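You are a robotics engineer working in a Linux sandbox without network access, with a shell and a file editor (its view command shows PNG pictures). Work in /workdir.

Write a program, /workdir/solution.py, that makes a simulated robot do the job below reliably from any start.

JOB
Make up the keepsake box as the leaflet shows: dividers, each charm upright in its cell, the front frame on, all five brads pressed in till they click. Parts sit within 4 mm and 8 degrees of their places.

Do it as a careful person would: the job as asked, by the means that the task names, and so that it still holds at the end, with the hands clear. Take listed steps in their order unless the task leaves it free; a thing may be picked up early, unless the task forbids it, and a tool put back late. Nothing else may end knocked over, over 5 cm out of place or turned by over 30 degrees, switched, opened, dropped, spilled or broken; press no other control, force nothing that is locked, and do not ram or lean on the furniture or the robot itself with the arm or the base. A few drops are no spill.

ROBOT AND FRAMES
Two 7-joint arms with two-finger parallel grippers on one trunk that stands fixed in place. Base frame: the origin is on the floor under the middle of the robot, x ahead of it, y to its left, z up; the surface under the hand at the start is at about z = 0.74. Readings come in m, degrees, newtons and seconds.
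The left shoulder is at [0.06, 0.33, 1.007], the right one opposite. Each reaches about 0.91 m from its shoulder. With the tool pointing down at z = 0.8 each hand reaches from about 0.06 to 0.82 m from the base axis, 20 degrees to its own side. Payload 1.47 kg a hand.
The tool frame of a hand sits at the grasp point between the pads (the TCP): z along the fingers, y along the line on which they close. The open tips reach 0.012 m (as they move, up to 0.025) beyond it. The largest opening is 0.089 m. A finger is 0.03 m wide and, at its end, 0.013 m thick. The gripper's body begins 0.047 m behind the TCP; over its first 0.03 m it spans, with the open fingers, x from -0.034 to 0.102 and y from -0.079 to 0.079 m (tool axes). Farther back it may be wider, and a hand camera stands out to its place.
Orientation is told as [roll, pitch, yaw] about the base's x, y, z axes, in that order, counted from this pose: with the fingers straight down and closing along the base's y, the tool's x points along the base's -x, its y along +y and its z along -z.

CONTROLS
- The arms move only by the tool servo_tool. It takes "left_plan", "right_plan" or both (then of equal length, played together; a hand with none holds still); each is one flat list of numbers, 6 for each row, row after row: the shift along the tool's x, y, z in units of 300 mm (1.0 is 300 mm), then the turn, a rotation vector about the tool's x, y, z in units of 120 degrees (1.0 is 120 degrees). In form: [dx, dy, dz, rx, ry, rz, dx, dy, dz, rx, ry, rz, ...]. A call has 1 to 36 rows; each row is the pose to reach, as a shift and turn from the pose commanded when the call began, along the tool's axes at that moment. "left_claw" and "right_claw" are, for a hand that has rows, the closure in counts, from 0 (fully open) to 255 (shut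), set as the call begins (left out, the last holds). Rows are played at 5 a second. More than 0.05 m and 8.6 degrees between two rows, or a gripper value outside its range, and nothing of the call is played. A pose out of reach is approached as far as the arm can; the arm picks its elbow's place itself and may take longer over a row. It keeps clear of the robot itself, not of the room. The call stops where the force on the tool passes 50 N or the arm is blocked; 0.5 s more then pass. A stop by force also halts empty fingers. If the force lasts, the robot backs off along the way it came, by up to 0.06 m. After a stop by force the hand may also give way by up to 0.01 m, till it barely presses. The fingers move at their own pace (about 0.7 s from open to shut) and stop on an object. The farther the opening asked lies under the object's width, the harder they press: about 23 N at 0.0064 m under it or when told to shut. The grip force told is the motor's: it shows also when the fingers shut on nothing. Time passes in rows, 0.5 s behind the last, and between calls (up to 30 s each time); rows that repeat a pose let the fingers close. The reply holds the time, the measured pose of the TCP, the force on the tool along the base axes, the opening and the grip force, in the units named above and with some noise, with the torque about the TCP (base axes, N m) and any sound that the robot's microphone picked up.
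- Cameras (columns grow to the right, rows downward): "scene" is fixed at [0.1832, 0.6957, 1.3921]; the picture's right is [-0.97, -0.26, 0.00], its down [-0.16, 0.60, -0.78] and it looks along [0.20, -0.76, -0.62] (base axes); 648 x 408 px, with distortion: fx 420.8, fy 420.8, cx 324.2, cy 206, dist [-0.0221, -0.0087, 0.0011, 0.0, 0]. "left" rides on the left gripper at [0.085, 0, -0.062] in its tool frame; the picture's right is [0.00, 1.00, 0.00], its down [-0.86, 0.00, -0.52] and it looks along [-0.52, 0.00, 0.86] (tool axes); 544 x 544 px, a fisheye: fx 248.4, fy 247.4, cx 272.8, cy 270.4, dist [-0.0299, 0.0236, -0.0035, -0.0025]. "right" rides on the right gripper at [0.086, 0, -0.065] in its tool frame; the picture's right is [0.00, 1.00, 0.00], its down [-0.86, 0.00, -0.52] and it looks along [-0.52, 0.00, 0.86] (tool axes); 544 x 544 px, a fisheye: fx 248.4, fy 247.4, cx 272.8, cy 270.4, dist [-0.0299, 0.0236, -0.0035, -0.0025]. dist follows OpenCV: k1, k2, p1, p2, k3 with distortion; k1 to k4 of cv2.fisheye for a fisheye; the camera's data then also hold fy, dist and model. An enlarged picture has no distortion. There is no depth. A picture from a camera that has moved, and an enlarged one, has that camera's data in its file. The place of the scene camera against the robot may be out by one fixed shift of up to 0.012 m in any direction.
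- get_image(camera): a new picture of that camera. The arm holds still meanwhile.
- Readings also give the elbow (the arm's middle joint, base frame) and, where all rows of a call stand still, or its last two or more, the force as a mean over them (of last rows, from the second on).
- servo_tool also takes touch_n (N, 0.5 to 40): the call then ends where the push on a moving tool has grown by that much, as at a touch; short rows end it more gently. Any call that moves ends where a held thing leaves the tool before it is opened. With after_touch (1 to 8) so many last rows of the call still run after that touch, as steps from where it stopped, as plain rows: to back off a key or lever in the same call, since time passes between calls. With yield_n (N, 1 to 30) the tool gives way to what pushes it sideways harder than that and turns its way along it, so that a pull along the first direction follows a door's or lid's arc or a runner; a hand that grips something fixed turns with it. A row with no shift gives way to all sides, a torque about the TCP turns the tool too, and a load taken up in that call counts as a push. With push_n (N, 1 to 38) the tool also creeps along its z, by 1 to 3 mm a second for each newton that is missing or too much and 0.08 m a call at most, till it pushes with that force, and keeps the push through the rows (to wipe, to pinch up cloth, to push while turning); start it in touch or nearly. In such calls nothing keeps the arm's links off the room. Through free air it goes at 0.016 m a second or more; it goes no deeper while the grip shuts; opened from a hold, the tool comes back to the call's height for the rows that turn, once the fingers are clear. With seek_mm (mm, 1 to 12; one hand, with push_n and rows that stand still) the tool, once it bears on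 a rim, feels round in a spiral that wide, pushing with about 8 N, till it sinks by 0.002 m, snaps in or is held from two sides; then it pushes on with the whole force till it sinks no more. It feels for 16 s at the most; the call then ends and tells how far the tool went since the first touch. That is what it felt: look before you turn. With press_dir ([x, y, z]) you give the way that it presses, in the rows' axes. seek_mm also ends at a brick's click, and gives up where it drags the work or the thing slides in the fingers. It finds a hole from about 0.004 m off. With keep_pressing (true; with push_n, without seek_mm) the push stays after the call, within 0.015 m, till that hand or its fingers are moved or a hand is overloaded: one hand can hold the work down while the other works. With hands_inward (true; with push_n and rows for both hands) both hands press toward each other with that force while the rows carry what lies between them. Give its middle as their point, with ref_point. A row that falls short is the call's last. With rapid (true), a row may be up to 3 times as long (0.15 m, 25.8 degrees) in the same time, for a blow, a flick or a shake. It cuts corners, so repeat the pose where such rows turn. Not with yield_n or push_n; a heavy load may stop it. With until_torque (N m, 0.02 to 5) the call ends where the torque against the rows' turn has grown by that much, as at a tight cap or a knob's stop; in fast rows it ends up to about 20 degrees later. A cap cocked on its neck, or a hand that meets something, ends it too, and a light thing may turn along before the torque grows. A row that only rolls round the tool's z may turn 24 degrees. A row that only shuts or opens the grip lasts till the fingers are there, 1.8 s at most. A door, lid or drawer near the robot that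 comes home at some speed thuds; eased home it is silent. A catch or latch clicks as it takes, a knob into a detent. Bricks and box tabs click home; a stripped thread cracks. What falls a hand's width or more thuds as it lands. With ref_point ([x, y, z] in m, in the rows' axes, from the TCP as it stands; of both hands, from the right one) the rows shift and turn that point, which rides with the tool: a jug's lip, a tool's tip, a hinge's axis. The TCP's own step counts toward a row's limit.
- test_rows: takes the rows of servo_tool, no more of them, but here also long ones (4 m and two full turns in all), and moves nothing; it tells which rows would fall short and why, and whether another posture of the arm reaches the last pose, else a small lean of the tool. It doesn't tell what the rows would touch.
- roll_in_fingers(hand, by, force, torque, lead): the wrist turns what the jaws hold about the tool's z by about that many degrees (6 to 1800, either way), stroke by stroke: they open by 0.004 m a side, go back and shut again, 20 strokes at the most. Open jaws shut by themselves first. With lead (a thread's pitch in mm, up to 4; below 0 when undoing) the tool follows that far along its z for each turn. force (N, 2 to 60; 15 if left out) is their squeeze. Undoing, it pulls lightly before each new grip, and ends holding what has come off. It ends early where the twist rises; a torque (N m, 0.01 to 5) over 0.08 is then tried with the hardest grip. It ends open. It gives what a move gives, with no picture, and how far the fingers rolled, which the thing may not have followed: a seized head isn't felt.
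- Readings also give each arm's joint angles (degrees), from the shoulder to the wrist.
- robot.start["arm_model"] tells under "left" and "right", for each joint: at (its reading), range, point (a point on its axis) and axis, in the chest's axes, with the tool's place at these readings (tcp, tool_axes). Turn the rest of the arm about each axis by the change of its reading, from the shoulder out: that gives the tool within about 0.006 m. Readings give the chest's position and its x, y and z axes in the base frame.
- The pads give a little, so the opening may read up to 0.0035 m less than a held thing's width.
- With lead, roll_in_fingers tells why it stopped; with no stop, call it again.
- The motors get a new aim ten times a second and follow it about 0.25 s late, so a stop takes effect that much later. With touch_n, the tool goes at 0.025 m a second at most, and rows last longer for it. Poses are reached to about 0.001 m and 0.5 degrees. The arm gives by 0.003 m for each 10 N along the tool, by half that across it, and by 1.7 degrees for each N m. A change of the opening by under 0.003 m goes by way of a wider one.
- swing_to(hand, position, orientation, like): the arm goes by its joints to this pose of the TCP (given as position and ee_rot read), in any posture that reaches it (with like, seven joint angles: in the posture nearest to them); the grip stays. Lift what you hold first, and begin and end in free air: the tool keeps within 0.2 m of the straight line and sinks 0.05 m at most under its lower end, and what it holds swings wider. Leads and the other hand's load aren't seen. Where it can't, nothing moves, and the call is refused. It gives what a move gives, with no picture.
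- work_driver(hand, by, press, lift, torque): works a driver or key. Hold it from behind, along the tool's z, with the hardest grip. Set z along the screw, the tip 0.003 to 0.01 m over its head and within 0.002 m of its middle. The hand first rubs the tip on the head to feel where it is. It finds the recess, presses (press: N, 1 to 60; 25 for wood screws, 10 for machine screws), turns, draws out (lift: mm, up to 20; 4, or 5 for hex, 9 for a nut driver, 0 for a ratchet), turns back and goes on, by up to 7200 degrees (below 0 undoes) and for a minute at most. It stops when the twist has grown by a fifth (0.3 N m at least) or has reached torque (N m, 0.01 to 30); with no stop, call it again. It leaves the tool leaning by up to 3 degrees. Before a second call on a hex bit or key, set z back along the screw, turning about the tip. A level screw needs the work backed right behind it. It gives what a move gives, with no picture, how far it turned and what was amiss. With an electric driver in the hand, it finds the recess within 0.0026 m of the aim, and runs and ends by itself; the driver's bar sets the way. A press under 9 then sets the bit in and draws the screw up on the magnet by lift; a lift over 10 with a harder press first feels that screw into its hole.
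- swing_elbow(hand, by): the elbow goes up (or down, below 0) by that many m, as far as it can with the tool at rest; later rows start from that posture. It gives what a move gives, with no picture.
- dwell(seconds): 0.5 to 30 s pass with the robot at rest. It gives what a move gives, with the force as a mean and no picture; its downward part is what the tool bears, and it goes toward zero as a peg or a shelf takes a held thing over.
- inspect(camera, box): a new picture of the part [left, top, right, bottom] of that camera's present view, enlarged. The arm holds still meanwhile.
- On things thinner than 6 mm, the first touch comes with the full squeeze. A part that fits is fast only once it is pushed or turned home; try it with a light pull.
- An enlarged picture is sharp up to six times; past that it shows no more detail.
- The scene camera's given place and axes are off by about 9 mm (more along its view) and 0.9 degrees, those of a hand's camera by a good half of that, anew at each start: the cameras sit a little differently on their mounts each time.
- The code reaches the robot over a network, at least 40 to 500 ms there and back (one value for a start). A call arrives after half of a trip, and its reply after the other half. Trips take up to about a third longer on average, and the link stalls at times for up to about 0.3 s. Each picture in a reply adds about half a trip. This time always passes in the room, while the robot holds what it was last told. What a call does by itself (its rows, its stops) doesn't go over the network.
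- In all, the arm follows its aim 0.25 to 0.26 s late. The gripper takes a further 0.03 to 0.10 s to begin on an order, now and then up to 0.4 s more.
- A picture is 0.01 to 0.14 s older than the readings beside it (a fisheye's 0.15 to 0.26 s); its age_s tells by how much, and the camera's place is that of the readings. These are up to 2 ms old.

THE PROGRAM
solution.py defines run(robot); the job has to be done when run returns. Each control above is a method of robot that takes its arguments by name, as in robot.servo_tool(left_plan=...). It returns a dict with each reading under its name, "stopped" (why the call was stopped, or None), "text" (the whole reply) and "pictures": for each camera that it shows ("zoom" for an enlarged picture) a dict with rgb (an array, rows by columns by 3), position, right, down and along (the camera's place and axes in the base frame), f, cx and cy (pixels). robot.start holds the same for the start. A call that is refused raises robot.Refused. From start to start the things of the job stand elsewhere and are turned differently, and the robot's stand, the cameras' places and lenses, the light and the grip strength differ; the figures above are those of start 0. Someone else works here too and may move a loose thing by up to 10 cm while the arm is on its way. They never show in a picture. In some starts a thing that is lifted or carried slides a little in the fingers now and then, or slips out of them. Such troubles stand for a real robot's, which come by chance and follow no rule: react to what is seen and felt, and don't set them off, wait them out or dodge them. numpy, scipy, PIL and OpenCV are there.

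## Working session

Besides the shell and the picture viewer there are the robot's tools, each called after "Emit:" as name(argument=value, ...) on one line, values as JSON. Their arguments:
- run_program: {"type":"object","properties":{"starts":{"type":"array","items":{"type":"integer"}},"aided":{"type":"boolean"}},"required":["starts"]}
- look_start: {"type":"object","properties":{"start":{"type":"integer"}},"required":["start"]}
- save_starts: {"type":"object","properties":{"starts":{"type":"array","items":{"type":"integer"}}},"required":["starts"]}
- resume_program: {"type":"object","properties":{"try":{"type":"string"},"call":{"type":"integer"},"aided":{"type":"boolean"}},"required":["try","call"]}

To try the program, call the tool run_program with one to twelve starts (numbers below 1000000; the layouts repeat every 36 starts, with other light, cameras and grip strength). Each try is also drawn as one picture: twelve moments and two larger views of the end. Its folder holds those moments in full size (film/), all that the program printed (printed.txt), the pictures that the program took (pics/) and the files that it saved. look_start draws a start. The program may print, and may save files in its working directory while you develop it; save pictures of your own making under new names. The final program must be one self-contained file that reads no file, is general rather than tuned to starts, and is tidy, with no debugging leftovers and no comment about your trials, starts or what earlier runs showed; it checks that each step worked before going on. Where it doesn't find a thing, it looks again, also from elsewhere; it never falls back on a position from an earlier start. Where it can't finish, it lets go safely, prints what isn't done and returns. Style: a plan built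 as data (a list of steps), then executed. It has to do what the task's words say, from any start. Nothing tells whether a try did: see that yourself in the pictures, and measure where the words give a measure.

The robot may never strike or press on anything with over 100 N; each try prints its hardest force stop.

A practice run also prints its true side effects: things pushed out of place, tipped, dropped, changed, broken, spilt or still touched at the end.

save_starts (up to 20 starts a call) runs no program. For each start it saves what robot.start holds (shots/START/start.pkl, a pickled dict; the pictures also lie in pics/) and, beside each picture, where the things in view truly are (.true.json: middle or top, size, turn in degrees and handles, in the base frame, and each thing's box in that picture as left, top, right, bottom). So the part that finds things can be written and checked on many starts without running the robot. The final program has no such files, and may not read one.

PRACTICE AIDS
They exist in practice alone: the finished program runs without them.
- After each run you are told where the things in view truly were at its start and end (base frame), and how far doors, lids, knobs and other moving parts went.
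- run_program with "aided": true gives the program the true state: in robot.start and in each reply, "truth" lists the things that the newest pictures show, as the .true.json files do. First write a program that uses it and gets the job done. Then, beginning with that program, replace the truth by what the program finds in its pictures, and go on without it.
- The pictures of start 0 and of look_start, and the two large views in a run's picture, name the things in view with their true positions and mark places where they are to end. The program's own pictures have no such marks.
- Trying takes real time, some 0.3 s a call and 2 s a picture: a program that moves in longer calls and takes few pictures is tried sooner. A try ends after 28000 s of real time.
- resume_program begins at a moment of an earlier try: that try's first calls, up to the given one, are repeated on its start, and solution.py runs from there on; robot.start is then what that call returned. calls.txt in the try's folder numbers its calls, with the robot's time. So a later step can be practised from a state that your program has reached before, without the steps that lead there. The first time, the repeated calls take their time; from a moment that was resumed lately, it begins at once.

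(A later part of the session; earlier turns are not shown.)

```bash
cd /workdir; cat src/g_room.py src/h_planner.py src/i_bench.py
```

```text
# ------------------------------------------------------------------------------------------------------ getting about

ATTITUDES = np.array([turn("z", way) @ turn("y", tilt) @ turn("z", yaw - way) @ TOOL_DOWN for tilt in (0, 14, 28, 40)
                      for way in (range(0, 360, 45) if tilt else [0]) for yaw in range(0, 360, 30)])


def furniture(box):
    """The table, the mat, the wall, the leaflet that leans behind the box and the dividers' stands."""
    leaflet = block((0, 60), (-195, 255), (0, 305)).moved(shift(0.132, 0, -0.009) @ turn("y", 28))
    solids = [block((-240, 360), (-1500, 600), (-60, -9)), block((-211, 112), (-360, 362), (-9, 0)),
              block((350, 500), (-1500, 1500), (-60, 1500)), leaflet]
    solids += [block((x - 6, x + 6), (y - 7, y + 7), (0, 10)) for x in (-139, -181) for y in (-290, -180, -53, 53)]
    return [solid.moved(box) for solid in solids]


def slant(tools):
    """The angle in degrees between the fingers and straight down."""
    return np.degrees(np.arccos(np.clip(-tools[..., 2, 2], -1, 1)))


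def viewpoint(hand, point, distance, obstacles, earlier=(), leaning=False):
    """The cost and the tool pose of the handiest look at the point from a side that the earlier tool poses lack."""
    tools = ATTITUDES.copy()
    tools[:, :3, 3] = point - tools[:, :3, :3] @ (CAMERA + CAMERA_AIM * distance)
    joints, margin = hand.arm.solve(tools)
    steepness = np.degrees(np.arccos(-(tools[:, :3, :3] @ CAMERA_AIM)[:, 2]))
    cost = np.abs(joints - hand.joints).max(axis=1) / 4 + ((steepness - 22) / 22) ** 2
    cost += (slant(tools) / 40) ** 2 * (not leaning) + np.maximum(0, 1 - margin / 20)
    for other in earlier:
        apart = np.degrees(np.arccos(np.clip((tools[:, :3, :3] * other[:3, :3]).sum(axis=1), -1, 1)))
        cost += 3 * np.maximum(0, 1 - apart[:, 0] / 80) + 4 * leaning * np.maximum(0, 1 - apart[:, 2] / 40)
    free = (margin > 4) & (clearance(tools, hand.balls(), obstacles) > 0.02)
    cost = np.where(free, cost, np.inf)
    return cost.min(), tools[cost.argmin()]


def joint_way(arm, first, last):
    shares = np.linspace(0, 1, 41)
    return shares, arm.forward(first + shares[:, None] * (last - first))[0]


def stays_clear(poses, balls, obstacles, margin):
    """Whether a way keeps the margin; near its ends it need keep no more than the ends do."""
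    room = clearance(poses, balls, obstacles, margin)
    needed = np.interp(np.linspace(0, 1, len(poses)), (0, 0.2, 0.8, 1), (room[0], margin, margin, room[-1]))
    return (room >= needed - 2 * MM).all()


def route(arm, start, goal, balls, obstacles, margin):
    """Rows that lead from one tool pose to another, in reach and clear of the obstacles; None if there are none."""
    shares, poses = joint_way(arm, *arm.solve([start, goal])[0])
    for end, index, weight in ((start, 0, 1 - shares), (goal, -1, shares)):
        error = Rotation.from_matrix(end[:3, :3] @ poses[index, :3, :3].T).as_rotvec()
        poses[:, :3, :3] = Rotation.from_rotvec(weight[:, None] * error).as_matrix() @ poses[:, :3, :3]
    flat = np.array([start[:2, 3], goal[:2, 3]]) - arm.shoulder[:2]
    radius = np.interp(shares, (0, 1), np.linalg.norm(flat, axis=1))
    bearing = np.interp(shares, (0, 1), np.arctan2(flat[:, 1], flat[:, 0]))
    height = np.interp(shares, (0, 1), (start[2, 3], goal[2, 3]))
    bulge = np.minimum(1, 6 * np.minimum(shares, 1 - shares))
    detours = itertools.product((0, 0.03, 0.07, 0.12, 0.2, -0.04, -0.1), (0, 0.015, 0.04, 0.08, 0.15))
    for inward, lift in sorted(detours, key=lambda detour: abs(detour[0]) + 3 * detour[1]):
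        poses[:, 0, 3] = arm.shoulder[0] + (radius - inward * bulge) * np.cos(bearing)
        poses[:, 1, 3] = arm.shoulder[1] + (radius - inward * bulge) * np.sin(bearing)
        poses[:, 2, 3] = height + lift * bulge
        if stays_clear(poses, balls, obstacles, margin) and (arm.solve(poses[3:-3:2])[1] > 0).all():
            return paced(poses)
    return None


def paced(poses, pace=0.038, turn_pace=7.8):
    """The same way in rows of even effort."""
    steps = [gap(a, b) for a, b in zip(poses, poses[1:])]
    effort = np.cumsum([0] + [max(distance / pace, angle / turn_pace, 1e-6) for distance, angle in steps])
    places = np.interp(np.linspace(0, effort[-1], int(effort[-1]) + 2)[1:], effort, np.arange(len(poses)))
    return [between(poses[int(place)], poses[min(int(place) + 1, len(poses) - 1)], place % 1) for place in places]


def travel(hand, goal, obstacles):
    """Takes the hand, and what it holds, to a tool pose through free air."""
    balls = hand.balls()
    joints = hand.arm.solve([goal])[0][0]
    far = np.abs(joints - hand.joints).max() > np.radians(15)
    if far and hand.load is None and stays_clear(joint_way(hand.arm, hand.joints, joints)[1], balls, obstacles, 0.03):
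        hand.swing(goal, joints)
    else:
        rows = route(hand.arm, hand.aim, goal, balls, obstacles, 0.012)
        if rows is None:
            raise Trouble("there is no clear way for the arm")
        hand.play(rows + [goal])
    distance, angle = gap(hand.tool, goal)
    if distance > 6 * MM or angle > 3:
        raise Trouble(f"the {hand.name} hand did not get to where it was sent ({hand.readings['stopped']})")


# ----------------------------------------------------------------------------------------------------- choosing holds

HOVER = 0.055


@dataclass
class Move:
    """One carry: the hand, the width it grips, its pose at the pick, the part's pose in it, and where that goes."""
    hand: Hand
    width: float
    pick: np.ndarray
    held: np.ndarray
    goal: np.ndarray
    final: bool


def hold_costs(hands, shape, pinch, place, obstacles, play, drop, budget):
    """What each hold costs with the part at that place: an array over hands, the part's spins, attitudes and spots.

    Holds that would cost more than the budget are not looked into."""
    tools = place @ shape.spins[:, None, None] @ pinch.tools
    samples = tools[:, :, tools.shape[2] // 10]
    slanted = (slant(samples) / 35) ** 2
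    posture = np.full((len(hands), *slanted.shape), np.inf)
    tried = (slanted < 3.6) & (slanted + pinch.costs.min(axis=1) < budget)
    for index, hand in enumerate(hands if tried.any() else ()):
        margin = hand.arm.solve([*samples[tried], *(shift(z=HOVER) @ samples[tried])])[1].reshape(2, -1).min(axis=0)
        posture[index, tried] = np.where(margin > 3, slanted[tried] + np.maximum(0, 1 - margin / 25), np.inf)
    wanted = posture.min(axis=0)[..., None] + pinch.costs < budget
    fit = np.full(wanted.shape, np.inf)
    for lift in np.arange(0, drop + 1e-6, 2 * MM):
        lifted = shift(z=lift) @ tools[wanted]
        fingers = clearance(lifted, finger_balls(pinch.width, play), obstacles, 2.5 * MM)
        clear = fingers > 0.5 * MM
        body = np.zeros(len(lifted))
        body[clear] = clearance(lifted[clear], body_balls(pinch.width + play), obstacles, 15 * MM)
        cost = 120 * lift + 0.3 * (1 - fingers / (2.5 * MM)) + 0.8 * (1 - body / (15 * MM))
        fit[wanted] = np.where(body > 1 * MM, cost, np.inf)
        wanted &= ~np.isfinite(fit)
    return posture[..., None] + fit


def choose_move(hands, shape, start, goal, obstacles, stages, habits):
    """The first carry on the cheapest way from start to goal, by way of the stages if need be; or None.

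    The habits are an extra cost for each hand."""
    def survey(place, play, drop, budget):
        return [hold_costs(hands, shape, pinch, place, obstacles, play, drop, budget) for pinch in shape.pinches]

    def best_of(costs):
        return np.concatenate([cost.min(axis=1).reshape(len(hands), -1) for cost in costs], axis=1)

    own = np.concatenate([pinch.costs.ravel() for pinch in shape.pinches]) + 1.5
    places, to_go = [goal], np.zeros(1)
    for budget, good in ((1.3, 3.4), (2.6, 5.5), (6, 6.5)):
        picks, puts = survey(start, PICK_PLAY, 0, budget), [survey(goal, PUT_PLAY, shape.drop, budget)]
        first = own + best_of(picks) + np.array(habits)[:, None]
        if (first + best_of(puts[0])).min() < good:
            break
    else:
        places += stages() if np.isfinite(first).any() else []
        puts += [survey(place, PUT_PLAY, 2 * MM, 4.5) for place in places[1:]]
        bests = np.array([best_of(put) for put in puts])
        links = np.array([(own + best + bests).min(axis=(1, 2)) for best in bests])
        to_go = np.array([0.0, *links[1:, 0]])
        for _ in range(2):
            to_go = np.minimum(to_go, (links + to_go).min(axis=1))
    totals = np.array([first + best_of(put) + rest for put, rest in zip(puts, to_go)])
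    if not np.isfinite(totals).any():
        return None
    target, hand, hold = np.unravel_index(totals.argmin(), totals.shape)
    holds = [(index, *cell) for index, pinch in enumerate(shape.pinches) for cell in np.ndindex(pinch.costs.shape)]
    index, attitude, spot = holds[hold]
    pinch = shape.pinches[index]
    here, there = (shape.spins[costs[index][hand, :, attitude, spot].argmin()] for costs in (picks, puts[target]))
    tool = pinch.tools[attitude, spot]
    return Move(hands[hand], pinch.width, start @ here @ tool, inverse(tool), places[target] @ there, target == 0)


# ---------------------------------------------------------------------------------------------------------- the bench

MAT_HEIGHT = 0.749
PARKED = {name: shift(0.32, y, 1.05) @ turn("z", 90) @ TOOL_DOWN for name, y in (("left", 0.58), ("right", -0.55))}
LOOKOUTS = [(-0.09, 0.32), (-0.09, 0.1), (-0.09, -0.14), (-0.09, -0.38), (0.16, -0.38), (0.16, -0.14), (0.16, 0.32)]
SWEEP = 0.15
RIM_COLOUR = np.array([0.85, 0.81, 0.73])
KIT = [FRONT_FRAME, BRAD_STRIP, *[LONG_DIVIDER] * 2, *[SHORT_DIVIDER] * 2, *CHARMS, FLOWER_BRAD, *[BRASS_BRAD] * 4]


@dataclass(eq=False)
class Part:
    """One thing on the table. Its place is None while it is lost or held."""
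    kind: Kind
    place: np.ndarray = None
    last_seen: np.ndarray = None
    step: "Step" = None
    seated: bool = False
    clicked: bool = False

    @property
    def shape(self):
        return self.kind.shape

    @property
    def middle(self):
        return apply(self.place, self.shape.middle)

    def lose(self):
        self.last_seen, self.place, self.seated = self.middle, None, False


class Bench:
    """What is known of the table, and the looking that keeps it so."""

    def __init__(self, robot):
        readings = dict(robot.start)
        self.hands = [Hand(robot, name, readings) for name in ("left", "right")]
        self.parts = [Part(kind) for kind in KIT]
        self.box = self.home = None
        self.active = None
        self.done = set()

    def others(self, part=None):
        return [other for other in self.parts if other is not part and other.place is not None]

    def ground(self, part=None):
        """All that stands on the table, but for this part."""
        things = [solid for other in self.others(part) for solid in other.shape.blocks(other.place)]
        return furniture(self.home) + BOX.blocks(self.box) + things

    def airspace(self):
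        """What a hand on its way keeps clear of: the ground, and a layer over it in which loose things may lie."""
        layer = block((-240, 360), (-600, 500), (-9, 34)).moved(self.home)
        return [layer] + [solid for solid in self.ground() if solid.corners()[:, 2].max() > self.home[2, 3] + 34 * MM]

    def send(self, hand, tool):
        """Takes a hand to a tool pose, once the other is out of the way."""
        for other in self.hands:
            if other is not hand and gap(other.tool, PARKED[other.name])[0] > 0.02:
                travel(other, PARKED[other.name], self.airspace())
        self.active = hand
        travel(hand, tool, self.airspace())
        hand.settle()

    def view_from(self, point, distance, earlier=(), hands=None, leaning=False):
        """Brings a hand's camera to bear on the point, and gives that hand."""
        hands = hands or [hand for hand in self.hands if hand.load is not None] or self.hands
        options = [(*viewpoint(hand, point, distance, self.airspace(), earlier, leaning), hand) for hand in hands]
        cost, tool, hand = min(options, key=lambda option: option[0] + 0.8 * (option[2] is not self.active))
        if not np.isfinite(cost):
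            raise Trouble("no camera can be brought to the spot")
        self.send(hand, tool)
        return hand

    # The box

    def sight_box(self):
        """Finds the box roughly, from the height at which the left hand starts."""
        hand = self.hands[0]
        start = hand.aim
        for x, y in ((0, 0), (-0.06, 0.12), (-0.06, -0.1), (0.06, 0)):
            hand.glide(shift(x, y) @ start)
            box, score = spot_box(hand.look(), MAT_HEIGHT)
            if score > 1.8:
                self.box, self.home = box, pose(box[:3, 3])
                return
        raise Trouble("the box is not in sight")

    def box_sighting(self, hand):
        """Looks for the box anew. Gives its rough pose and a view with its holes."""
        tools = []
        for aside in (0, 0, 0.12, -0.12):
            self.view_from(self.box[:3, 3] + (0, aside, BOX_TOP), 0.29, tools, [hand])
            tools.append(hand.tool)
            rough = spot_box(hand.look(), self.box[2, 3])[0]
            view = hand.look_closely(apply(rough, BOX_HOLES * (1.25, 1.25, 1)))
            options = [(box, spot_holes(view, box, BOX_HOLES, BOX.hole_radius, 0.02))
                       for box in (rough @ turn("z", angle) for angle in (0, 90, 180, 270))]
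            box, holes = max(options, key=lambda option: len(option[1]))
            if len(holes) == len(BOX_HOLES):
                return box, (view, holes)
        raise Trouble("the box's holes are not to be seen")

    def calibrate(self, hand):
        """Measures the box's pose, how the hand's camera sits on its mount, and its colour cast."""
        box, sighting = self.box_sighting(hand)
        sightings, tools = [sighting], [hand.tool]
        for aside in (0.03, -0.03, 0):
            box, hand.mount, _ = fit_holes(sightings, box, BOX_HOLES, (0.02, 0.02, 0.01, 0.002, 0.002, 0.2), mounted=True)
            self.view_from(apply(box, (0, 0, BOX_TOP)), 0.25, tools, [hand], leaning=True)
            tools.append(hand.tool)
            hand.glide(hand.aim @ shift(y=aside))
            view = hand.look_closely(apply(box, BOX_HOLES * (1.2, 1.2, 1)))
            sightings.append((view, spot_holes(view, box, BOX_HOLES, BOX.hole_radius, 0.02)))
        box, hand.mount, misfit = fit_holes(sightings, box, BOX_HOLES, (0.02, 0.02, 0.01, 0.002, 0.002, 0.2), mounted=True)
        if misfit > 0.4 * MM or sum(len(holes) for _, holes in sightings) < 15:
            raise Trouble("the views of the box do not agree")
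        self.box, self.home = pose(box[:3, 3]) @ turn("z", heading(box)), pose(box[:3, 3])
        rim = apply(box, [between(pose(BOX_HOLES[a]), pose(BOX_HOLES[b]), share)[:3, 3]
                          for a, b in ((1, 2), (2, 4), (4, 3), (3, 1)) for share in np.linspace(0.1, 0.9, 20)])
        colours = [view.sample(view.project(rim[view.shows(rim)])[None])[0] for view, _ in sightings]
        hand.white = np.median(np.concatenate(colours), axis=0) / RIM_COLOUR

    def move_box(self, box):
        self.box = pose((*box[:2, 3], self.box[2, 3])) @ turn("z", heading(box))
        for part in self.parts:
            if part.seated:
                part.place = self.box @ part.step.seat

    def box_in_place(self, view, blockers):
        """Checks the box's pose by the open holes that the view should show, and follows a small shift."""
        frame = self.parts[KIT.index(FRONT_FRAME)]
        shape, place = (FRAME, frame.place) if frame.seated else (BOX, self.box)
        view = view.behind([solid for part in self.others(frame) for solid in part.shape.blocks(part.place)] + blockers)
        holes = np.array([hole for hole in shape.holes if view.shows(Chart(place @ pose(hole), 8 * MM, 4 * MM).points).all()])
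        if not len(holes):
            return True
        found = spot_holes(view, place, holes, shape.hole_radius, 5 * MM)
        if len(found) < min(2, len(holes)):
            return False
        seen, _, misfit = fit_holes([(view, found)], place, holes, (4 * MM, 4 * MM, 1e-4, 1e-4, 1e-4, 0.02))
        if misfit < 0.7 * MM and np.abs(apply(seen, holes) - apply(place, holes)).max() > 0.7 * MM:
            self.move_box(seen @ inverse(place) @ self.box)
        return misfit < 0.7 * MM

    def find_box(self, hand):
        """Finds the box again after it has been moved; under the frame, by the frame."""
        frame = self.parts[KIT.index(FRONT_FRAME)]
        if frame.seated:
            seat, frame.place = frame.step.seat, self.examine(frame, 0.12).place
            self.move_box(frame.place @ inverse(seat))
        else:
            box, sighting = self.box_sighting(hand)
            self.move_box(fit_holes([sighting], box, BOX_HOLES, (0.02, 0.02, 1e-4, 1e-4, 1e-4, 0.2))[0])

    # The parts

    def fit(self, part, views, point, reach, hints=()):
        """Locates the part near the point. A pose that another part of its build has already is void."""
        twins = [other for other in self.others(part) if other.kind.colours == part.kind.colours]
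        fit = locate(part.kind, views, point, reach, self.ground(part), [(twin.shape, twin.place) for twin in twins], hints)
        taken = any(np.linalg.norm(apply(fit.place, part.shape.middle) - twin.middle) < 9 * MM for twin in twins)
        return Fit(fit.place, 0.0) if taken else fit

    def examine(self, part, reach=0.02):
        """Looks at a part from two sides, or from three if need be, and gives its fit."""
        views = []
        for _ in range(3):
            hand = self.view_from(part.middle, 0.15 + 0.8 * part.shape.radius + reach, [view.tool for view in views])
            views.append(hand.look_closely(part.shape.surroundings(part.place, reach)))
            if len(views) > 1:
                fit = self.fit(part, views, part.middle, reach, [part.place])
                if fit.agreement > LIKELY:
                    return fit
        raise Trouble(f"the {part.kind.name} is not where it was taken to be")

    def review(self, part):
        """Takes the part's place from a close look; if that does not show it, it is lost."""
        try:
            part.place = self.examine(part).place
        except Trouble:
            part.lose()

    def search(self, wanted):
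        """Looks for lost parts where they were last seen and then all over the table, in two rounds from two sides."""
        near = [(*part.last_seen[:2], self.home[2, 3]) for part in wanted if part.last_seen is not None]
        for points in (near, apply(self.home, [(x, y, 0) for x, y in LOOKOUTS])):
            earlier = [[] for _ in points]
            for keen, (point, tools) in itertools.product((False, True), zip(np.array(points), earlier)):
                missing = [part for part in wanted if part.place is None]
                if not missing:
                    return
                hand = self.view_from(point, 0.3, tools)
                tools.append(hand.tool)
                for part in self.sweep(hand, point, missing, keen):
                    self.review(part)

    def sweep(self, hand, point, missing, keen):
        """Finds what it can of the missing parts round a point, from where the hand is. Gives those still in doubt.

        A keen sweep also follows up faint signs, and signs on top of other things."""
        wide = hand.look().behind([solid for solid in furniture(self.home) if lean(solid.pose) > 1])
        tried, doubtful = {part.kind: [] for part in missing}, []
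        for part in missing:
            kind = part.kind
            known = [(other.shape, other.place) for other in self.others() if other.kind.colours == kind.colours
                     or not keen and not (kind.clicks and other.kind is BRAD_STRIP)] + [(BOX, self.box)] * (not keen)
            rests = part.shape.rests if keen or part.last_seen is not None else part.shape.rests[:1]
            while part.place is None and len(tried[kind]) < 3 + keen:
                score, middle = candidate(kind, rests, wide, point, SWEEP, known, tried[kind])
                if score < (0.17 if keen else 0.3):
                    break
                view = hand.look_closely(middle + (part.shape.radius + 0.015) * np.vstack([np.eye(3)[:2], -np.eye(3)[:2]]))
                fit = self.fit(part, [view], middle, 0.02)
                if fit.agreement > 0.45:
                    part.place = fit.place
                    if fit.agreement < 0.72 or lean(fit.place) > 1 or kind.clicks or part.last_seen is not None:
                        doubtful.append(part)
                else:
                    tried[kind].append(middle)
        return doubtful

    def stages(self, part):
        """Poses in which the part could be set down on the mat, on the two free spots nearest to the box."""
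        shape, spots = part.shape, []
        things = [solid for solid in self.ground(part) if solid.corners()[:, 2].max() > self.home[2, 3] + 1 * MM]
        points = Chart(self.home @ shift(x=-0.05), (0.16 - shape.radius / 2, 0.36 - shape.radius), 0.02).points.reshape(-1, 3)
        room = np.min([solid.distance(points + 5 * MM * UP) for solid in things], axis=0)
        merit = np.minimum(room, shape.radius + 0.05) - 0.03 * np.linalg.norm(points - self.home[:3, 3], axis=1)
        for _ in range(2):
            spots.append(points[merit.argmax()])
            merit[np.linalg.norm(points - spots[-1], axis=1) < 0.1] = -1
        places = [shape.resting(turn("z", yaw) @ shape.rests[rest], spot) for spot in spots for rest in shape.steady
                  for yaw in range(0, 360 // shape.turns if rest == 0 else 360, 45)]
        outline = np.column_stack([shape.outline, np.zeros(len(shape.outline))])
        return [place for place, free in zip(places, clearance(places, outline, things)) if free > 4 * MM]
```

```bash
cd /workdir; cat src/j_handling.py src/k_job.py; cat dev/trace.py
```

```text
# ----------------------------------------------------------------------------------------------------------- handling

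TOUCH = 4.0


def way_in(tool, width, obstacles):
    """The poses on the way down to a tool pose: the hover, and one from which the fingers slide in freely."""
    def room(way):
        sliding = [pose(way * distance) @ tool for distance in np.linspace(5, 30, 6) * MM]
        return clearance(sliding, finger_balls(width), obstacles, 2 * MM).min()

    across = tool[:3, 1]
    near = pose(0.03 * max([unit(UP - across[2] * across), -tool[:3, 2]], key=room)) @ tool
    return raised(near, HOVER - near[2, 3] + tool[2, 3]), near


def feel_along(hand, poses, pace=0.004, touch=TOUCH):
    """Goes through the poses slowly, and stops at a touch. Gives how far the tool is from the last one."""
    rows = [row for start, end in zip([hand.aim, *poses], poses) for row in hand.rows_to(end, pace, start)]
    hand.play(rows + [poses[-1]], touch_n=touch)
    return gap(hand.tool, poses[-1])[0]


def pick(bench, part, move):
    """Takes the part up. Gives False, with the part left lying, if a last look shows it somewhere else."""
    hand, wider = move.hand, move.width + PICK_PLAY
    hover = way_in(move.pick, wider, bench.ground())[0]
    bench.send(hand, hover)
    hand.grip(wider, rows=1)
    view = hand.look_closely(part.shape.surroundings(part.place, 0.012))
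    fit = fit_edges(part.kind, [view.behind(bench.ground(part))], part.place, (1.5, 1.5, 0.5), (0.7, 0.7, 2))
    if fit.agreement < LIKELY or gap(fit.place, part.place)[0] > 3 * MM:
        before = part.place
        bench.review(part)
        if part.place is None or not part.shape.sits(part.place, before):
            return False
        bench.send(hand, hover)
        fit = Fit(before, 1.0)
    tool, part.place = fit.place @ inverse(part.place) @ move.pick, fit.place
    hover, near = way_in(tool, wider, bench.ground())
    if feel_along(hand, [hover, near, tool], pace=0.005) > 2.5 * MM:
        hand.glide(hover, 0.015)
        for neighbour in bench.others():
            if np.linalg.norm(neighbour.middle - part.middle) < 0.06 + neighbour.shape.radius and not neighbour.seated:
                bench.review(neighbour)
        raise Trouble(f"the fingers met something on their way to the {part.kind.name}")
    hand.grip(0)
    if abs(hand.opening - move.width) > min(3 * MM, move.width / 2):
        hand.grip(wider)
        hand.play(hand.rows_to(near, 0.015) + hand.rows_to(hover, 0.015, near))
        bench.review(part)
        raise Trouble(f"the fingers did not close on the {part.kind.name}")
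    held = inverse(hand.tool) @ part.place
    hand.load = Load(part, shift(y=inverse(tool)[1] @ part.place[:, 3] - held[1, 3]) @ held, move.width)
    part.lose()
    hand.glide(raised(hand.aim, HOVER), 0.008)
    return True


def measure_hold(hand, views):
    """Measures how the part sits in the fingers, in which it may have slid or turned."""
    load, tool = hand.load, hand.tool
    pads = shift(z=tip_reach(load.width) - 6 * MM)

    def fit(slide, shifts, turns):
        return fit_edges(load.part.kind, views, tool @ slide @ load.held, shifts, turns, axes=tool[:3, :3])

    best = fit(np.eye(4), (1, 0.4, 0.7), (1, 2, 1))
    best.agreement += 0.08
    for angle, x, z in itertools.product((0, -12, 12), (0, -6, 6), (0, 6)):
        if best.agreement > SURE:
            break
        slide = shift(x * MM, 0, z * MM) @ pads @ turn("y", angle) @ inverse(pads)
        best = max(best, fit(slide, (5, 0.4, 5), (1, 10, 1)), key=lambda option: option.agreement)
    if best.agreement > 0.5:
        load.held = inverse(tool) @ best.place


def release_pose(load, goal, obstacles):
    """The tool pose that has the part at its goal, or as little above it as the fingers need."""
    for lift in np.arange(0, load.part.shape.drop + 2.1 * MM, 1 * MM):
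        tool = raised(goal, lift) @ inverse(load.held)
        if (clearance([tool], finger_balls(load.width, PUT_PLAY), obstacles) > 0
                and clearance([tool], body_balls(load.width + PUT_PLAY), obstacles) > -3 * MM):
            return tool
    raise Trouble(f"the fingers have no room to put the {load.part.kind.name} down")


def downward(hand):
    return (hand.tool[:3, :3].T @ -UP).tolist()


def let_go(bench, hand, place):
    """Opens the fingers on a part that is at about that place, and draws them back."""
    load, hand.load = hand.load, None
    load.part.place = place
    hand.grip(load.width + PUT_PLAY)
    hover, near = way_in(hand.aim, load.width + PUT_PLAY, bench.ground())
    hand.play(hand.rows_to(near, 0.008) + hand.rows_to(hover, 0.015, near) + [hover])


def line_up(bench, hand, seat):
    """Brings the held part over its seat, by a look at both. Gives the tool pose at which it is in."""
    load, shape = hand.load, hand.load.part.shape
    for _ in range(3):
        bench.send(hand, raised(bench.box @ seat, HOVER) @ inverse(load.held))
        views = [hand.look_closely(shape.surroundings(hand.tool @ load.held, 8 * MM)), hand.look()]
        measure_hold(hand, views if shape.radius > 0.05 else views[:1])
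        if bench.box_in_place(views[1], shape.blocks(hand.tool @ load.held)):
            return release_pose(load, bench.box @ seat, bench.ground())
        bench.find_box(hand)
    raise Trouble("the box does not stay in place")


def wiggle(hand):
    """Rubs the held part round in small circles, lightly pressed down, so that it drops into a place it nearly fits."""
    middle = pose(apply(hand.aim @ hand.load.held, hand.load.part.shape.middle))
    rows = [middle @ shift(*(0.6 + row / 18) * MM * np.array([np.cos(row), np.sin(row)])) @ turn("z", 0.7 * np.sin(0.7 * row))
            @ inverse(middle) @ hand.aim for row in range(18)]
    hand.play(rows + [hand.aim], push_n=3, press_dir=downward(hand))


def seek(hand):
    hand.play([hand.aim] * 5, push_n=8, seek_mm=2.5, press_dir=downward(hand))


def insert(bench, hand, seat):
    """Lowers the held part into its seat, feeling for the way in if it comes to bear too high."""
    for _ in range(3):
        tool = line_up(bench, hand, seat)
        hand.glide(raised(tool, HOVER - 0.01))
        feel_along(hand, [raised(tool, 0.025)], pace=0.005)
        for remedy in (None, None, wiggle, seek):
            if remedy:
                remedy(hand)
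            feel_along(hand, [raised(hand.aim, min(0, tool[2, 3] - hand.aim[2, 3]))], pace=0.002)
            if hand.tool[2, 3] < tool[2, 3] + 2 * MM:
                return
        hand.glide(raised(tool, HOVER), 0.01)
    raise Trouble(f"the {hand.load.part.kind.name} does not go into its place")


def set_down(bench, hand, place):
    """Puts the held part on the mat at that place."""
    load, part = hand.load, hand.load.part
    bench.send(hand, raised(place, HOVER) @ inverse(load.held))
    measure_hold(hand, [hand.look_closely(part.shape.surroundings(hand.tool @ load.held, 8 * MM))])
    tool = release_pose(load, place, bench.ground())
    feel_along(hand, [raised(tool, HOVER - 0.01), tool])
    let_go(bench, hand, place)
    bench.review(part)


def press_home(bench, hand, seat):
    """Presses on a brad's head with the shut fingertips till it clicks."""
    clicks, head = hand.clicks, apply(bench.box @ seat, (0, 0, 10 * MM))
    tools = ATTITUDES[slant(ATTITUDES) < 30]
    tools[:, :3, 3] = head - tools[:, :3, 2] * tip_reach(0)
    joints, margin = hand.arm.solve([*tools, *(shift(z=HOVER) @ tools)])
    free = (margin.reshape(2, -1).min(axis=0) > 3) & (clearance(tools, body_balls(0), bench.ground()) > 3 * MM)
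    if not free.any():
        raise Trouble("the fingertips cannot be set on the brad")
    tool = tools[np.where(free, slant(tools) / 7 + np.abs(joints[:len(tools)] - hand.joints).max(axis=1), np.inf).argmin()]
    bench.send(hand, raised(tool, HOVER))
    hand.grip(0)
    for force in (8, 16, 26):
        feel_along(hand, [raised(tool, 0.012)], pace=0.005)
        feel_along(hand, [raised(tool, -0.008)], pace=0.001, touch=force)
        hand.glide(raised(tool, 0.015), 0.01)
        if hand.clicks > clicks:
            break
    hand.glide(raised(tool, HOVER), 0.015)


def free_hands(bench):
    """After a mishap: puts down what a hand still holds, and lifts the hands off the table."""
    for hand in bench.hands:
        load = hand.load
        if load is not None and hand.opening < load.width / 2:
            load.part.last_seen, hand.load = hand.tool[:3, 3], None
        if bench.home is not None:
            room = clearance([raised(hand.aim, lift) for lift in np.arange(0, 0.1, 0.01)], hand.balls(), bench.airspace(), 0.01)
            if room[0] < 0.005:
                hand.glide(raised(hand.aim, 0.01 * room.argmax()), 0.01)
        if hand.load is not None:
            put_aside(bench, hand)


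def put_aside(bench, hand):
    """Sets the held part down on a free spot, turned as little as may be; failing that, right under the hand."""
    load, part = hand.load, hand.load.part
    places = [stage @ spin for stage in bench.stages(part) for spin in part.shape.spins]
    places.sort(key=lambda place: slant(place @ inverse(load.held)) + gap(place, hand.tool @ load.held)[1] / 10)
    for place in places:
        tool = place @ inverse(load.held)
        if slant(tool) < 68 and (hand.arm.solve([tool, raised(tool, HOVER)])[1] > 3).all():
            try:
                release_pose(load, place, bench.ground())
            except Trouble:
                continue
            return set_down(bench, hand, place)
    feel_along(hand, [raised(hand.aim, -0.2)])
    let_go(bench, hand, hand.tool @ load.held)
    bench.review(part)


# ------------------------------------------------------------------------------------------------------------ the job

@dataclass(eq=False)
class Step:
    """One step of the plan: what it is called, what does it and, for a part, its kind and its pose in the box."""
    name: str
    action: callable
    kind: Kind = None
    seat: np.ndarray = None


def find_the_box(bench, step):
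    if bench.box is None:
        bench.sight_box()
    for hand in reversed(bench.hands):
        bench.calibrate(hand)


def find_the_parts(bench, step):
    bench.search(bench.parts)


def part_for(bench, step):
    """The part that this step has begun with, or else the handiest spare one of its kind."""
    spare = [part for part in bench.parts if part.kind is step.kind and part.step in (None, step)]
    part = min(spare, key=lambda part: (part.step is None, part.place is None, part.place is None or (
        round(lean(part.place) / 45), np.linalg.norm(part.middle - apply(bench.box, step.seat[:3, 3])))))
    part.step = step
    return part


def is_home(bench, part, views):
    """Whether the part is in its seat, by these views or else by a closer look, which also tells where it is."""
    goal, ground = bench.box @ part.step.seat, bench.ground(part)
    fit = refine(part.kind, [view.behind(ground) for view in views], goal, ground) if views else Fit(goal, 0.0)
    part.place = fit.place if fit.agreement > LIKELY else goal
    if fit.agreement <= LIKELY or not part.shape.sits(fit.place, goal):
        bench.review(part)
    part.seated = part.place is not None and part.shape.sits(part.place, goal)
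    if part.seated:
        part.place = goal
    return part.seated


def carry(bench, part):
    """Takes the part into its seat, or one stage nearer to it. Gives the hand that has put it in, or None."""
    bench.search([part])
    if part.place is None:
        raise Trouble(f"the {part.kind.name} is nowhere to be seen")
    goal = bench.box @ part.step.seat
    if part.shape.sits(part.place, goal):
        return bench.active
    move = choose_move(bench.hands, part.shape, part.place, goal, bench.ground(part), lambda: bench.stages(part),
                       [0.3 * (hand is not bench.active) for hand in bench.hands])
    if move is None:
        bench.review(part)
        raise Trouble(f"there is no way to take hold of the {part.kind.name}")
    if not pick(bench, part, move):
        return None
    if not move.final:
        return set_down(bench, move.hand, move.goal)
    seat, clicks = inverse(bench.box) @ move.goal, move.hand.clicks
    insert(bench, move.hand, seat)
    if part.kind.clicks and move.hand.clicks == clicks:
        feel_along(move.hand, [raised(move.hand.aim, -0.006)], pace=0.001, touch=14)
    part.clicked = move.hand.clicks > clicks
    let_go(bench, move.hand, bench.box @ seat)
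    return move.hand


def install(bench, step):
    part = part_for(bench, step)
    hand = next(filter(None, (carry(bench, part) for _ in range(4))), None)
    if hand is None:
        raise Trouble(f"the {part.kind.name} has not come to its place")
    views = [hand.look_closely(part.shape.surroundings(part.place, 0.01))] if part.shape.radius < 0.05 else []
    if not is_home(bench, part, views):
        raise Trouble(f"the {part.kind.name} does not sit right")
    if part.kind.clicks and not part.clicked:
        clicks = hand.clicks
        press_home(bench, hand, step.seat)
        part.clicked = hand.clicks > clicks
        if not part.clicked:
            raise Trouble(f"the {part.kind.name} has not clicked")


def look_over(bench, step):
    """Checks all that has been put in; what is amiss goes back on the list."""
    views = []
    for _ in range(2):
        hand = bench.view_from(apply(bench.box, (0, 0, BOX_TOP)), 0.25, [view.tool for view in views])
        views.append(hand.look_closely(apply(bench.box, BOX_HOLES * (1.25, 1.25, 1))))
    if not bench.box_in_place(views[-1], []):
        bench.find_box(hand)
        raise Trouble("the box has been moved")
    amiss = [part for part in bench.parts if part.seated and not is_home(bench, part, views)]
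    if amiss:
        bench.done -= {part.step for part in amiss}
        raise Trouble("out of place: " + ", ".join(part.kind.name for part in amiss))


def clear_the_hands(bench, step):
    for hand in bench.hands:
        travel(hand, PARKED[hand.name], bench.airspace())


def in_box(x, y, z, yaw=0):
    return shift(x, y, z) @ turn("z", yaw)


PLAN = [
    Step("find the box", find_the_box),
    Step("find the parts", find_the_parts),
    *(Step(f"{name} long divider", install, LONG_DIVIDER, in_box(side * CELL_PITCH[0] / 2, 0, BOX_FLOOR))
      for name, side in (("far", 1), ("near", -1))),
    *(Step(f"{name} short divider", install, SHORT_DIVIDER, in_box(0, side * CELL_PITCH[1] / 2, BOX_FLOOR))
      for name, side in (("left", 1), ("right", -1))),
    *(Step(kind.name, install, kind, in_box(*CELL_PITCH * (1 - index // 3, 1 - index % 3), BOX_FLOOR))
      for index, kind in enumerate(CHARMS)),
    Step("check the dividers and charms", look_over),
    Step("front frame", install, FRONT_FRAME, in_box(0, 0, FRAME_SEAT)),
    Step("flower brad", install, FLOWER_BRAD, in_box(*HOLES[0], FRAME_TOP, yaw=30)),
    *(Step(f"{name} brad", install, BRASS_BRAD, in_box(*hole, FRAME_TOP))
      for name, hole in zip(("far left", "far right", "near left", "near right"), HOLES[1:])),
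    Step("check the whole box", look_over),
    Step("clear the hands", clear_the_hands),
]
TRIES = 6


def run(robot):
    bench = Bench(robot)
    tries = dict.fromkeys(PLAN, 0)
    while (step := next((step for step in PLAN if step not in bench.done), None)) and tries[step] < TRIES:
        tries[step] += 1
        try:
            step.action(bench, step)
            bench.done.add(step)
        except Trouble as trouble:
            print(f"{step.name}: {trouble}")
            for _ in range(3):
                try:
                    free_hands(bench)
                    break
                except Trouble as further:
                    print(f"{step.name}: {further}")
    if step:
        print("Not done: " + ", ".join(step.name for step in PLAN if step not in bench.done))


# ---- dev overlay: logging
import pickle, time, builtins, functools, traceback
np.set_printoptions(precision=4, suppress=True, linewidth=200)
_log = open('log.txt', 'w', buffering=1); _S = dict(depth=0, n=0, calls=0, bench=None)
def log(*a):
    b = _S['bench']; t = b.hands[0].readings['time'] if b else 0
    builtins.print(f"{t:6.1f} c{_S['calls']:<4d}" + ' ' * _S['depth'], *a, file=_log)
def print(*a): log('!!PRINT', *a)
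def rel(p):
    b = _S['bench']
    if p is None: return 'None'
    e = inverse(b.box) @ p if b.box is not None else p
    return '(%.1f %.1f %.1f h%.1f l%.1f)' % (*(e[:3, 3] * 1000), heading(e), lean(e))
def wrap(f, before=None, after=None):
    @functools.wraps(f)
    def g(*a, **k):
        if before: log(f.__name__, before(*a, **k))
        _S['depth'] += 1; t0 = time.process_time()
        try: r = f(*a, **k)
        finally: _S['depth'] -= 1
        if after: log('=' + f.__name__, after(r, *a, **k), 'cpu %.1f' % (time.process_time() - t0))
        return r
    return g
_call = Hand.call
def call(self, control, **k):
    r = _call(self, control, **k); _S['calls'] += 1
    extra = [l for l in r['text'].split('\n') if l.startswith(('heard', 'the '))]
    if r['stopped'] or extra or 'touch_n' in k or 'push_n' in k:
        log('  >', self.name[0], control, {x: k[x] for x in k if x in ('touch_n', 'push_n', 'seek_mm')}, 'tool', rel(self.tool @ TOOL_DOWN), 'w %.1f' % (self.opening * 1000), 'F', self.read('ft_force'), (r['stopped'] or '').replace('the force on the tool changed by as much as was asked','TOUCH').split(';')[0][11:90], extra)
    return r
Hand.call = call
_view_of = Hand.view_of
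def view_of(self, picture):
    v = _view_of(self, picture)
    if picture is not self.lens:
        _S['n'] += 1; v.n = _S['n']; b = _S['bench']
        p = {k: x for k, x in picture.items() if k != 'rgb'}
        pickle.dump(dict(picture=p, jpg=cv2.imencode('.png', v.rgb)[1], tool=v.tool, mount=v.mount, white=v.white, opening=self.opening, hand=self.name, box=b.box, home=b.home,
                         load=self.load and (b.parts.index(self.load.part), self.load.held, self.load.width), parts=[q.place for q in b.parts], seated=[q.seated for q in b.parts]), open('v%03d.pkl' % v.n, 'wb'))
    return v
Hand.view_of = view_of
_init = Bench.__init__
def init(self, robot): _init(self, robot); _S['bench'] = self
Bench.__init__ = init
Bench.calibrate = wrap(Bench.calibrate, None, lambda r, s, h: f'{h.name} box {s.box[:3,3]} {heading(s.box):.2f} mount {h.mount[:3,3]*1000} white {h.white}')
Bench.fit = wrap(Bench.fit, None, lambda r, s, p, vs, *a: f'{p.kind.name} v{[v.n for v in vs]} q {r.agreement:.2f} {rel(r.place)}')
Bench.sweep = wrap(Bench.sweep, lambda s, h, p, m, keen: f'{h.name} {rel(pose(p))} keen {keen} v{_S["n"]+1}', lambda r, *a: [p.kind.name for p in r])
Bench.move_box = wrap(Bench.move_box, lambda s, b: rel(b))
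Bench.find_box = wrap(Bench.find_box, lambda *a: '')
Bench.box_in_place = wrap(Bench.box_in_place, None, lambda r, s, v, b: f'v{v.n} {r}')
_cand = candidate
def candidate(kind, *a):
    r = _cand(kind, *a)
    if r[0] > 0.17: log('cand', kind.name, '%.2f' % r[0], rel(pose(r[1])))
    return r
spot_box = wrap(spot_box, None, lambda r, *a: '%.2f' % r[1])
fit_holes = wrap(fit_holes, None, lambda r, s, *a, **k: f'{[len(f) for _, f in s]} {rel(r[0])} mis {r[2]*1000:.2f}')
choose_move = wrap(choose_move, None, lambda m, *a: m and f'{m.hand.name} w {m.width*1000:.0f} slant {slant(m.pick):.0f}->{slant(m.goal@inverse(m.held)):.0f} final {m.final} goal {rel(m.goal)} tip {apply(inverse(m.held),[0,0,tip_reach(m.width)])*1000}')
pick = wrap(pick, lambda b, p, m: f'{p.kind.name} {rel(p.place)}', lambda r, b, p, m: f'{r} w {m.hand.opening*1000:.1f}')
_fe = fit_edges
def fit_edges(*a, **k):
    r = _fe(*a, **k); _S['last'] = r
    import sys
    if sys._getframe(1).f_code.co_name == 'pick': log('hoverfit v%d q %.2f' % (_S['n'], r.agreement), rel(r.place))
    if sys._getframe(1).f_code.co_name == 'fit' and 'axes' in k: _S.setdefault('qs', []).append(float(round(r.agreement, 2)))
    return r
_mh = measure_hold
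def measure_hold(hand, views):
    h0 = hand.load.held; _S['qs'] = []; _mh(hand, views); m = hand.load.part.shape.middle
    log('hold v%s' % [v.n for v in views], 'q', _S['qs'], 'moved', ((apply(hand.load.held, m) - apply(h0, m)) * 1000).round(1), Rotation.from_matrix(hand.load.held[:3, :3] @ h0[:3, :3].T).as_rotvec(degrees=True).round(1))
release_pose = wrap(release_pose, None, lambda r, l, g, o: 'tool ' + rel(r @ TOOL_DOWN) + ' lift %.0f' % (((r @ l.held)[2, 3] - g[2, 3]) * 1000))
_rf = refine
def refine(*a):
    import sys
    r = _rf(*a)
    if sys._getframe(1).f_code.co_name == 'is_home': log('homefit', a[0].name, 'v%d q %.2f' % (_S['n'], r.agreement), rel(r.place))
    return r
for _n in ('set_down', 'press_home', 'free_hands', 'put_aside', 'let_go'): globals()[_n] = wrap(globals()[_n], lambda *a: '')
for _s in PLAN: _s.action = wrap(_s.action, lambda b, s: '#### ' + s.name)
_run = run
def run(robot):
    try: _run(robot)
    except BaseException: log('!!CRASH', traceback.format_exc()); raise
    log('!!END cpu %.0f pictures %d done %d/%d' % (time.process_time(), _S['n'], len(_S['bench'].done), len(PLAN)))
```

```bash
cd /workdir; grep -n '####' runs/015_start0/log.txt | head -50; awk '/#### far long/{f=1} /#### near long/{f=0} f' runs/015_start0/log.txt | cut -c1-200
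```

```text
1:   0.0 c0    find_the_box #### find the box
15:  55.2 c36   find_the_parts #### find the parts
125: 369.2 c174  install #### far long divider
145: 416.5 c199  install #### far long divider
165: 459.2 c224  install #### far long divider
172: 471.8 c231  install #### far long divider
176: 472.6 c232  install #### far long divider
201: 527.7 c270  install #### near long divider
219: 568.0 c295  install #### left short divider
241: 615.5 c322  install #### left short divider
262: 660.0 c349  install #### left short divider
282: 699.0 c374  install #### left short divider
302: 738.7 c399  install #### left short divider
324: 789.1 c426  install #### left short divider
342: 828.7 c451  install #### right short divider
357: 863.4 c473  install #### snowflake charm
366: 883.1 c482  install #### snowflake charm
386: 925.8 c509  install #### balloon charm
400: 951.7 c526  install #### bird charm
414: 988.0 c543  install #### cat charm
428:1018.5 c560  install #### heart charm
436:1035.2 c572  install #### heart charm
451:1064.1 c589  install #### birdcage charm
467:1098.6 c613  install #### key charm
484:1151.4 c633  install #### flower charm
499:1187.8 c651  install #### camera charm
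513:1219.8 c668  look_over #### check the dividers and charms
530:1238.5 c680  install #### front frame
545:1297.4 c702  install #### flower brad
560:1358.7 c729  install #### flower brad
565:1372.8 c735  install #### flower brad
570:1387.0 c741  install #### flower brad
575:1395.8 c747  install #### flower brad
580:1404.2 c753  install #### flower brad
 369.2 c174  install #### far long divider
 369.2 c174   =choose_move left w 5 slant 0->0 final True goal (24.5 0.0 5.0 h0.0 l0.0) tip [0.  0.  3.5] cpu 0.1
 369.2 c174   pick long divider (-137.2 -236.4 0.0 h0.0 l0.0)
 378.8 c178    hoverfit v82 q 0.84 (-134.8 -236.8 -0.0 h0.1 l0.1)
 382.7 c179      > l servo_tool {'touch_n': 4.0} tool (-134.5 -236.0 28.3 h90.0 l0.0) w 17.6 F [0.4, 1.3, 0.2]  []
 386.3 c181   =pick True w 5.3 cpu 0.1
 389.5 c185   hold v[83, 84] q [0.51, 0.56, 0.65, 0.54, 0.62, 0.56, 0.64, 0.58, 0.59, 0.55, 0.59, 0.56, 0.55, 0.53, 0.63, 0.51, 0.64, 0.57, 0.7] moved [ 2.3 -0.3  9.4] [-0.5  8.4 -0.2]
 389.5 c185    =fit_holes [3] (1.3 -0.0 0.1 h0.0 l0.0) mis 0.18 cpu 0.0
 389.5 c185    move_box (1.3 -0.0 0.1 h0.0 l0.0)
 389.5 c185   =box_in_place v84 True cpu 1.8
 389.5 c185   =release_pose tool (24.0 -1.6 42.8 h89.9 l8.5) lift 0 cpu 0.0
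 395.9 c187     > l servo_tool {'touch_n': 4.0} tool (26.0 -1.6 68.3 h90.0 l8.3) w 4.8 F [-0.7, 0.1, 0.5]  []
 397.8 c188     > l servo_tool {'touch_n': 4.0} tool (26.2 -1.3 60.2 h89.9 l8.3) w 4.8 F [0.5, 0.0, -0.1] row 6 (left hand): TOUCH []
 399.4 c189     > l servo_tool {'touch_n': 4.0} tool (26.3 -1.1 59.5 h89.9 l8.2) w 4.8 F [-1.1, 1.1, 1.1] row 3 (left hand): TOUCH []
 403.9 c190     > l servo_tool {'push_n': 3} tool (25.7 -1.6 45.6 h89.9 l8.5) w 4.8 F [0.1, 0.4, 0.2]  []
 405.1 c191     > l servo_tool {'touch_n': 4.0} tool (25.9 -1.8 44.4 h89.9 l8.2) w 4.8 F [-1.0, 0.8, 2.7]  []
 405.1 c191   let_go 
 416.5 c199   =fit long divider v[85, 86] q 0.91 (25.9 1.2 13.9 h-0.7 l5.8) cpu 1.2
 416.5 c199  !!PRINT far long divider: the long divider does not sit right
 416.5 c199  free_hands 
 416.5 c199  install #### far long divider
 416.5 c199   =choose_move left w 5 slant 6->0 final True goal (24.5 -0.0 5.0 h0.0 l0.0) tip [0.  0.  3.5] cpu 0.1
 416.5 c199   pick long divider (25.9 1.2 13.9 h-0.7 l5.8)
 422.6 c203    hoverfit v87 q 0.85 (26.7 1.1 13.9 h-0.8 l5.7)
 426.4 c204      > l servo_tool {'touch_n': 4.0} tool (27.8 -2.0 42.4 h89.4 l5.7) w 16.8 F [-0.1, 0.2, 0.6]  []
 430.0 c206   =pick True w 5.2 cpu 0.2
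 431.9 c210   hold v[88, 89] q [0.54, 0.58, 0.65, 0.54, 0.62, 0.55, 0.6, 0.56, 0.59, 0.53, 0.58, 0.53, 0.58, 0.54, 0.66, 0.49, 0.57, 0.56, 0.6] moved [-0.6 -0.3  7.9] [-0.4  8.5 -0.3]
 431.9 c210    =fit_holes [3] (1.9 -4.2 0.1 h0.2 l0.0) mis 0.16 cpu 0.1
 431.9 c210    move_box (1.9 -4.2 0.1 h0.2 l0.0)
 431.9 c210   =box_in_place v89 True cpu 2.9
 431.9 c210   =release_pose tool (23.8 -5.3 41.4 h89.8 l8.5) lift 0 cpu 0.0
 439.3 c212     > l servo_tool {'touch_n': 4.0} tool (23.5 -5.4 65.7 h89.9 l8.5) w 4.8 F [0.0, -0.4, -0.1]  []
 442.6 c213     > l servo_tool {'touch_n': 4.0} tool (24.8 -6.1 46.0 h89.7 l8.4) w 4.8 F [-0.6, -0.3, 1.2] row 13 (left hand): TOUCH []
 443.9 c214     > l servo_tool {'touch_n': 4.0} tool (24.3 -5.3 45.0 h89.7 l7.8) w 4.8 F [0.9, -0.4, -0.3] row 4 (left hand): TOUCH []
 448.3 c215     > l servo_tool {'push_n': 3} tool (24.3 -5.4 44.3 h89.6 l7.6) w 4.8 F [-0.7, 0.9, 2.8]  []
 449.5 c216     > l servo_tool {'touch_n': 4.0} tool (24.5 -5.4 42.6 h89.6 l7.4) w 5.0 F [-1.5, 1.2, 6.3]  []
 449.5 c216   let_go 
 459.2 c224   =fit long divider v[90, 91] q 0.91 (24.6 -1.0 12.6 h-0.9 l5.7) cpu 0.7
 459.2 c224  !!PRINT far long divider: the long divider does not sit right
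 459.2 c224  free_hands 
 459.2 c224  install #### far long divider
 459.2 c224   =choose_move left w 5 slant 6->0 final True goal (24.5 0.0 5.0 h0.0 l0.0) tip [0.  0.  3.5] cpu 0.0
 459.2 c224   pick long divider (24.6 -1.0 12.6 h-0.9 l5.7)
 464.5 c228    hoverfit v92 q 0.84 (24.7 -1.2 12.6 h-0.8 l5.6)
 468.2 c229      > l servo_tool {'touch_n': 4.0} tool (25.0 -4.5 40.9 h89.3 l5.7) w 16.9 F [0.6, 0.8, -0.4]  []
 471.8 c231  !!PRINT far long divider: the long divider slipped out of the fingers
 471.8 c231  free_hands 
 471.8 c231  install #### far long divider
 472.6 c232     > l servo_tool {} tool (27.7 -5.2 98.9 h89.4 l5.5) w 0.0 F [-0.3, -0.1, 2.3] row 1 (left hand): the held thing left the tool []
 472.6 c232  !!PRINT far long divider: the left hand did not get to where it was sent (stopped in row 1 (left hand): the held thing left the tool; the commanded pose is now the measured one)
 472.6 c232  free_hands 
 472.6 c232  install #### far long divider
 475.2 c234   sweep left (25.9 -4.1 0.0 h0.6 l0.0) keen False v93
 475.2 c235   =sweep [] cpu 1.8
 480.4 c237   sweep left (25.9 -4.1 0.0 h0.6 l0.0) keen True v94
 480.4 c238    cand long divider 0.83 (20.6 6.3 5.5 h0.6 l0.0)
 480.4 c239    =fit long divider v[95] q 0.95 (27.1 2.6 13.8 h0.9 l4.1) cpu 1.2
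 480.4 c239   =sweep ['long divider'] cpu 3.4
 489.7 c245   =fit long divider v[96, 97] q 0.86 (27.2 2.2 14.4 h0.2 l5.4) cpu 0.8
 489.7 c245   =choose_move left w 5 slant 5->0 final True goal (24.5 0.0 5.0 h0.0 l0.0) tip [0.  0.  3.5] cpu 0.0
 489.7 c245   pick long divider (27.2 2.2 14.4 h0.2 l5.4)
 493.9 c249    hoverfit v98 q 0.75 (27.6 2.1 14.4 h0.3 l5.4)
 497.6 c250      > l servo_tool {'touch_n': 4.0} tool (27.8 0.2 43.2 h90.3 l5.5) w 16.7 F [0.1, 0.5, -0.1]  []
 501.2 c252   =pick True w 5.3 cpu 0.2
 503.0 c256   hold v[99, 100] q [0.53, 0.58, 0.59, 0.53, 0.58, 0.55, 0.6, 0.52, 0.52, 0.53, 0.54, 0.54, 0.54, 0.57, 0.6, 0.5, 0.56, 0.54, 0.58] moved [-0.3 -0.1  0. ] [-0.1  0.  -0.3]
 503.0 c256    =fit_holes [3] (-0.4 -2.4 0.0 h-0.7 l0.0) mis 0.19 cpu 0.0
 503.0 c256    move_box (-0.4 -2.4 0.0 h-0.7 l0.0)
 503.0 c256   =box_in_place v100 True cpu 1.5
 503.0 c256   =release_pose tool (24.3 0.5 33.9 h89.7 l0.2) lift 0 cpu 0.0
 508.7 c258     > l servo_tool {'touch_n': 4.0} tool (24.6 0.9 59.2 h89.9 l0.3) w 5.3 F [-0.6, -0.8, -0.9]  []
 510.8 c259     > l servo_tool {'touch_n': 4.0} tool (24.1 0.9 49.4 h90.0 l0.2) w 5.3 F [-0.8, -0.4, 0.6] row 7 (left hand): TOUCH []
 512.2 c260     > l servo_tool {'touch_n': 4.0} tool (24.7 0.6 48.5 h89.8 l0.5) w 5.3 F [-0.2, 0.2, -1.1] row 4 (left hand): TOUCH []
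 516.6 c261     > l servo_tool {'push_n': 3} tool (24.9 0.7 35.0 h89.7 l0.1) w 5.3 F [-0.1, 1.2, 2.8]  []
 517.7 c262     > l servo_tool {'touch_n': 4.0} tool (25.0 0.5 34.8 h89.8 l0.2) w 5.3 F [-0.4, 0.5, 4.3]  []
 517.7 c262   let_go 
 527.7 c270   =fit long divider v[101, 102] q 0.83 (25.1 0.1 5.8 h-1.1 l0.0) cpu 1.0
```

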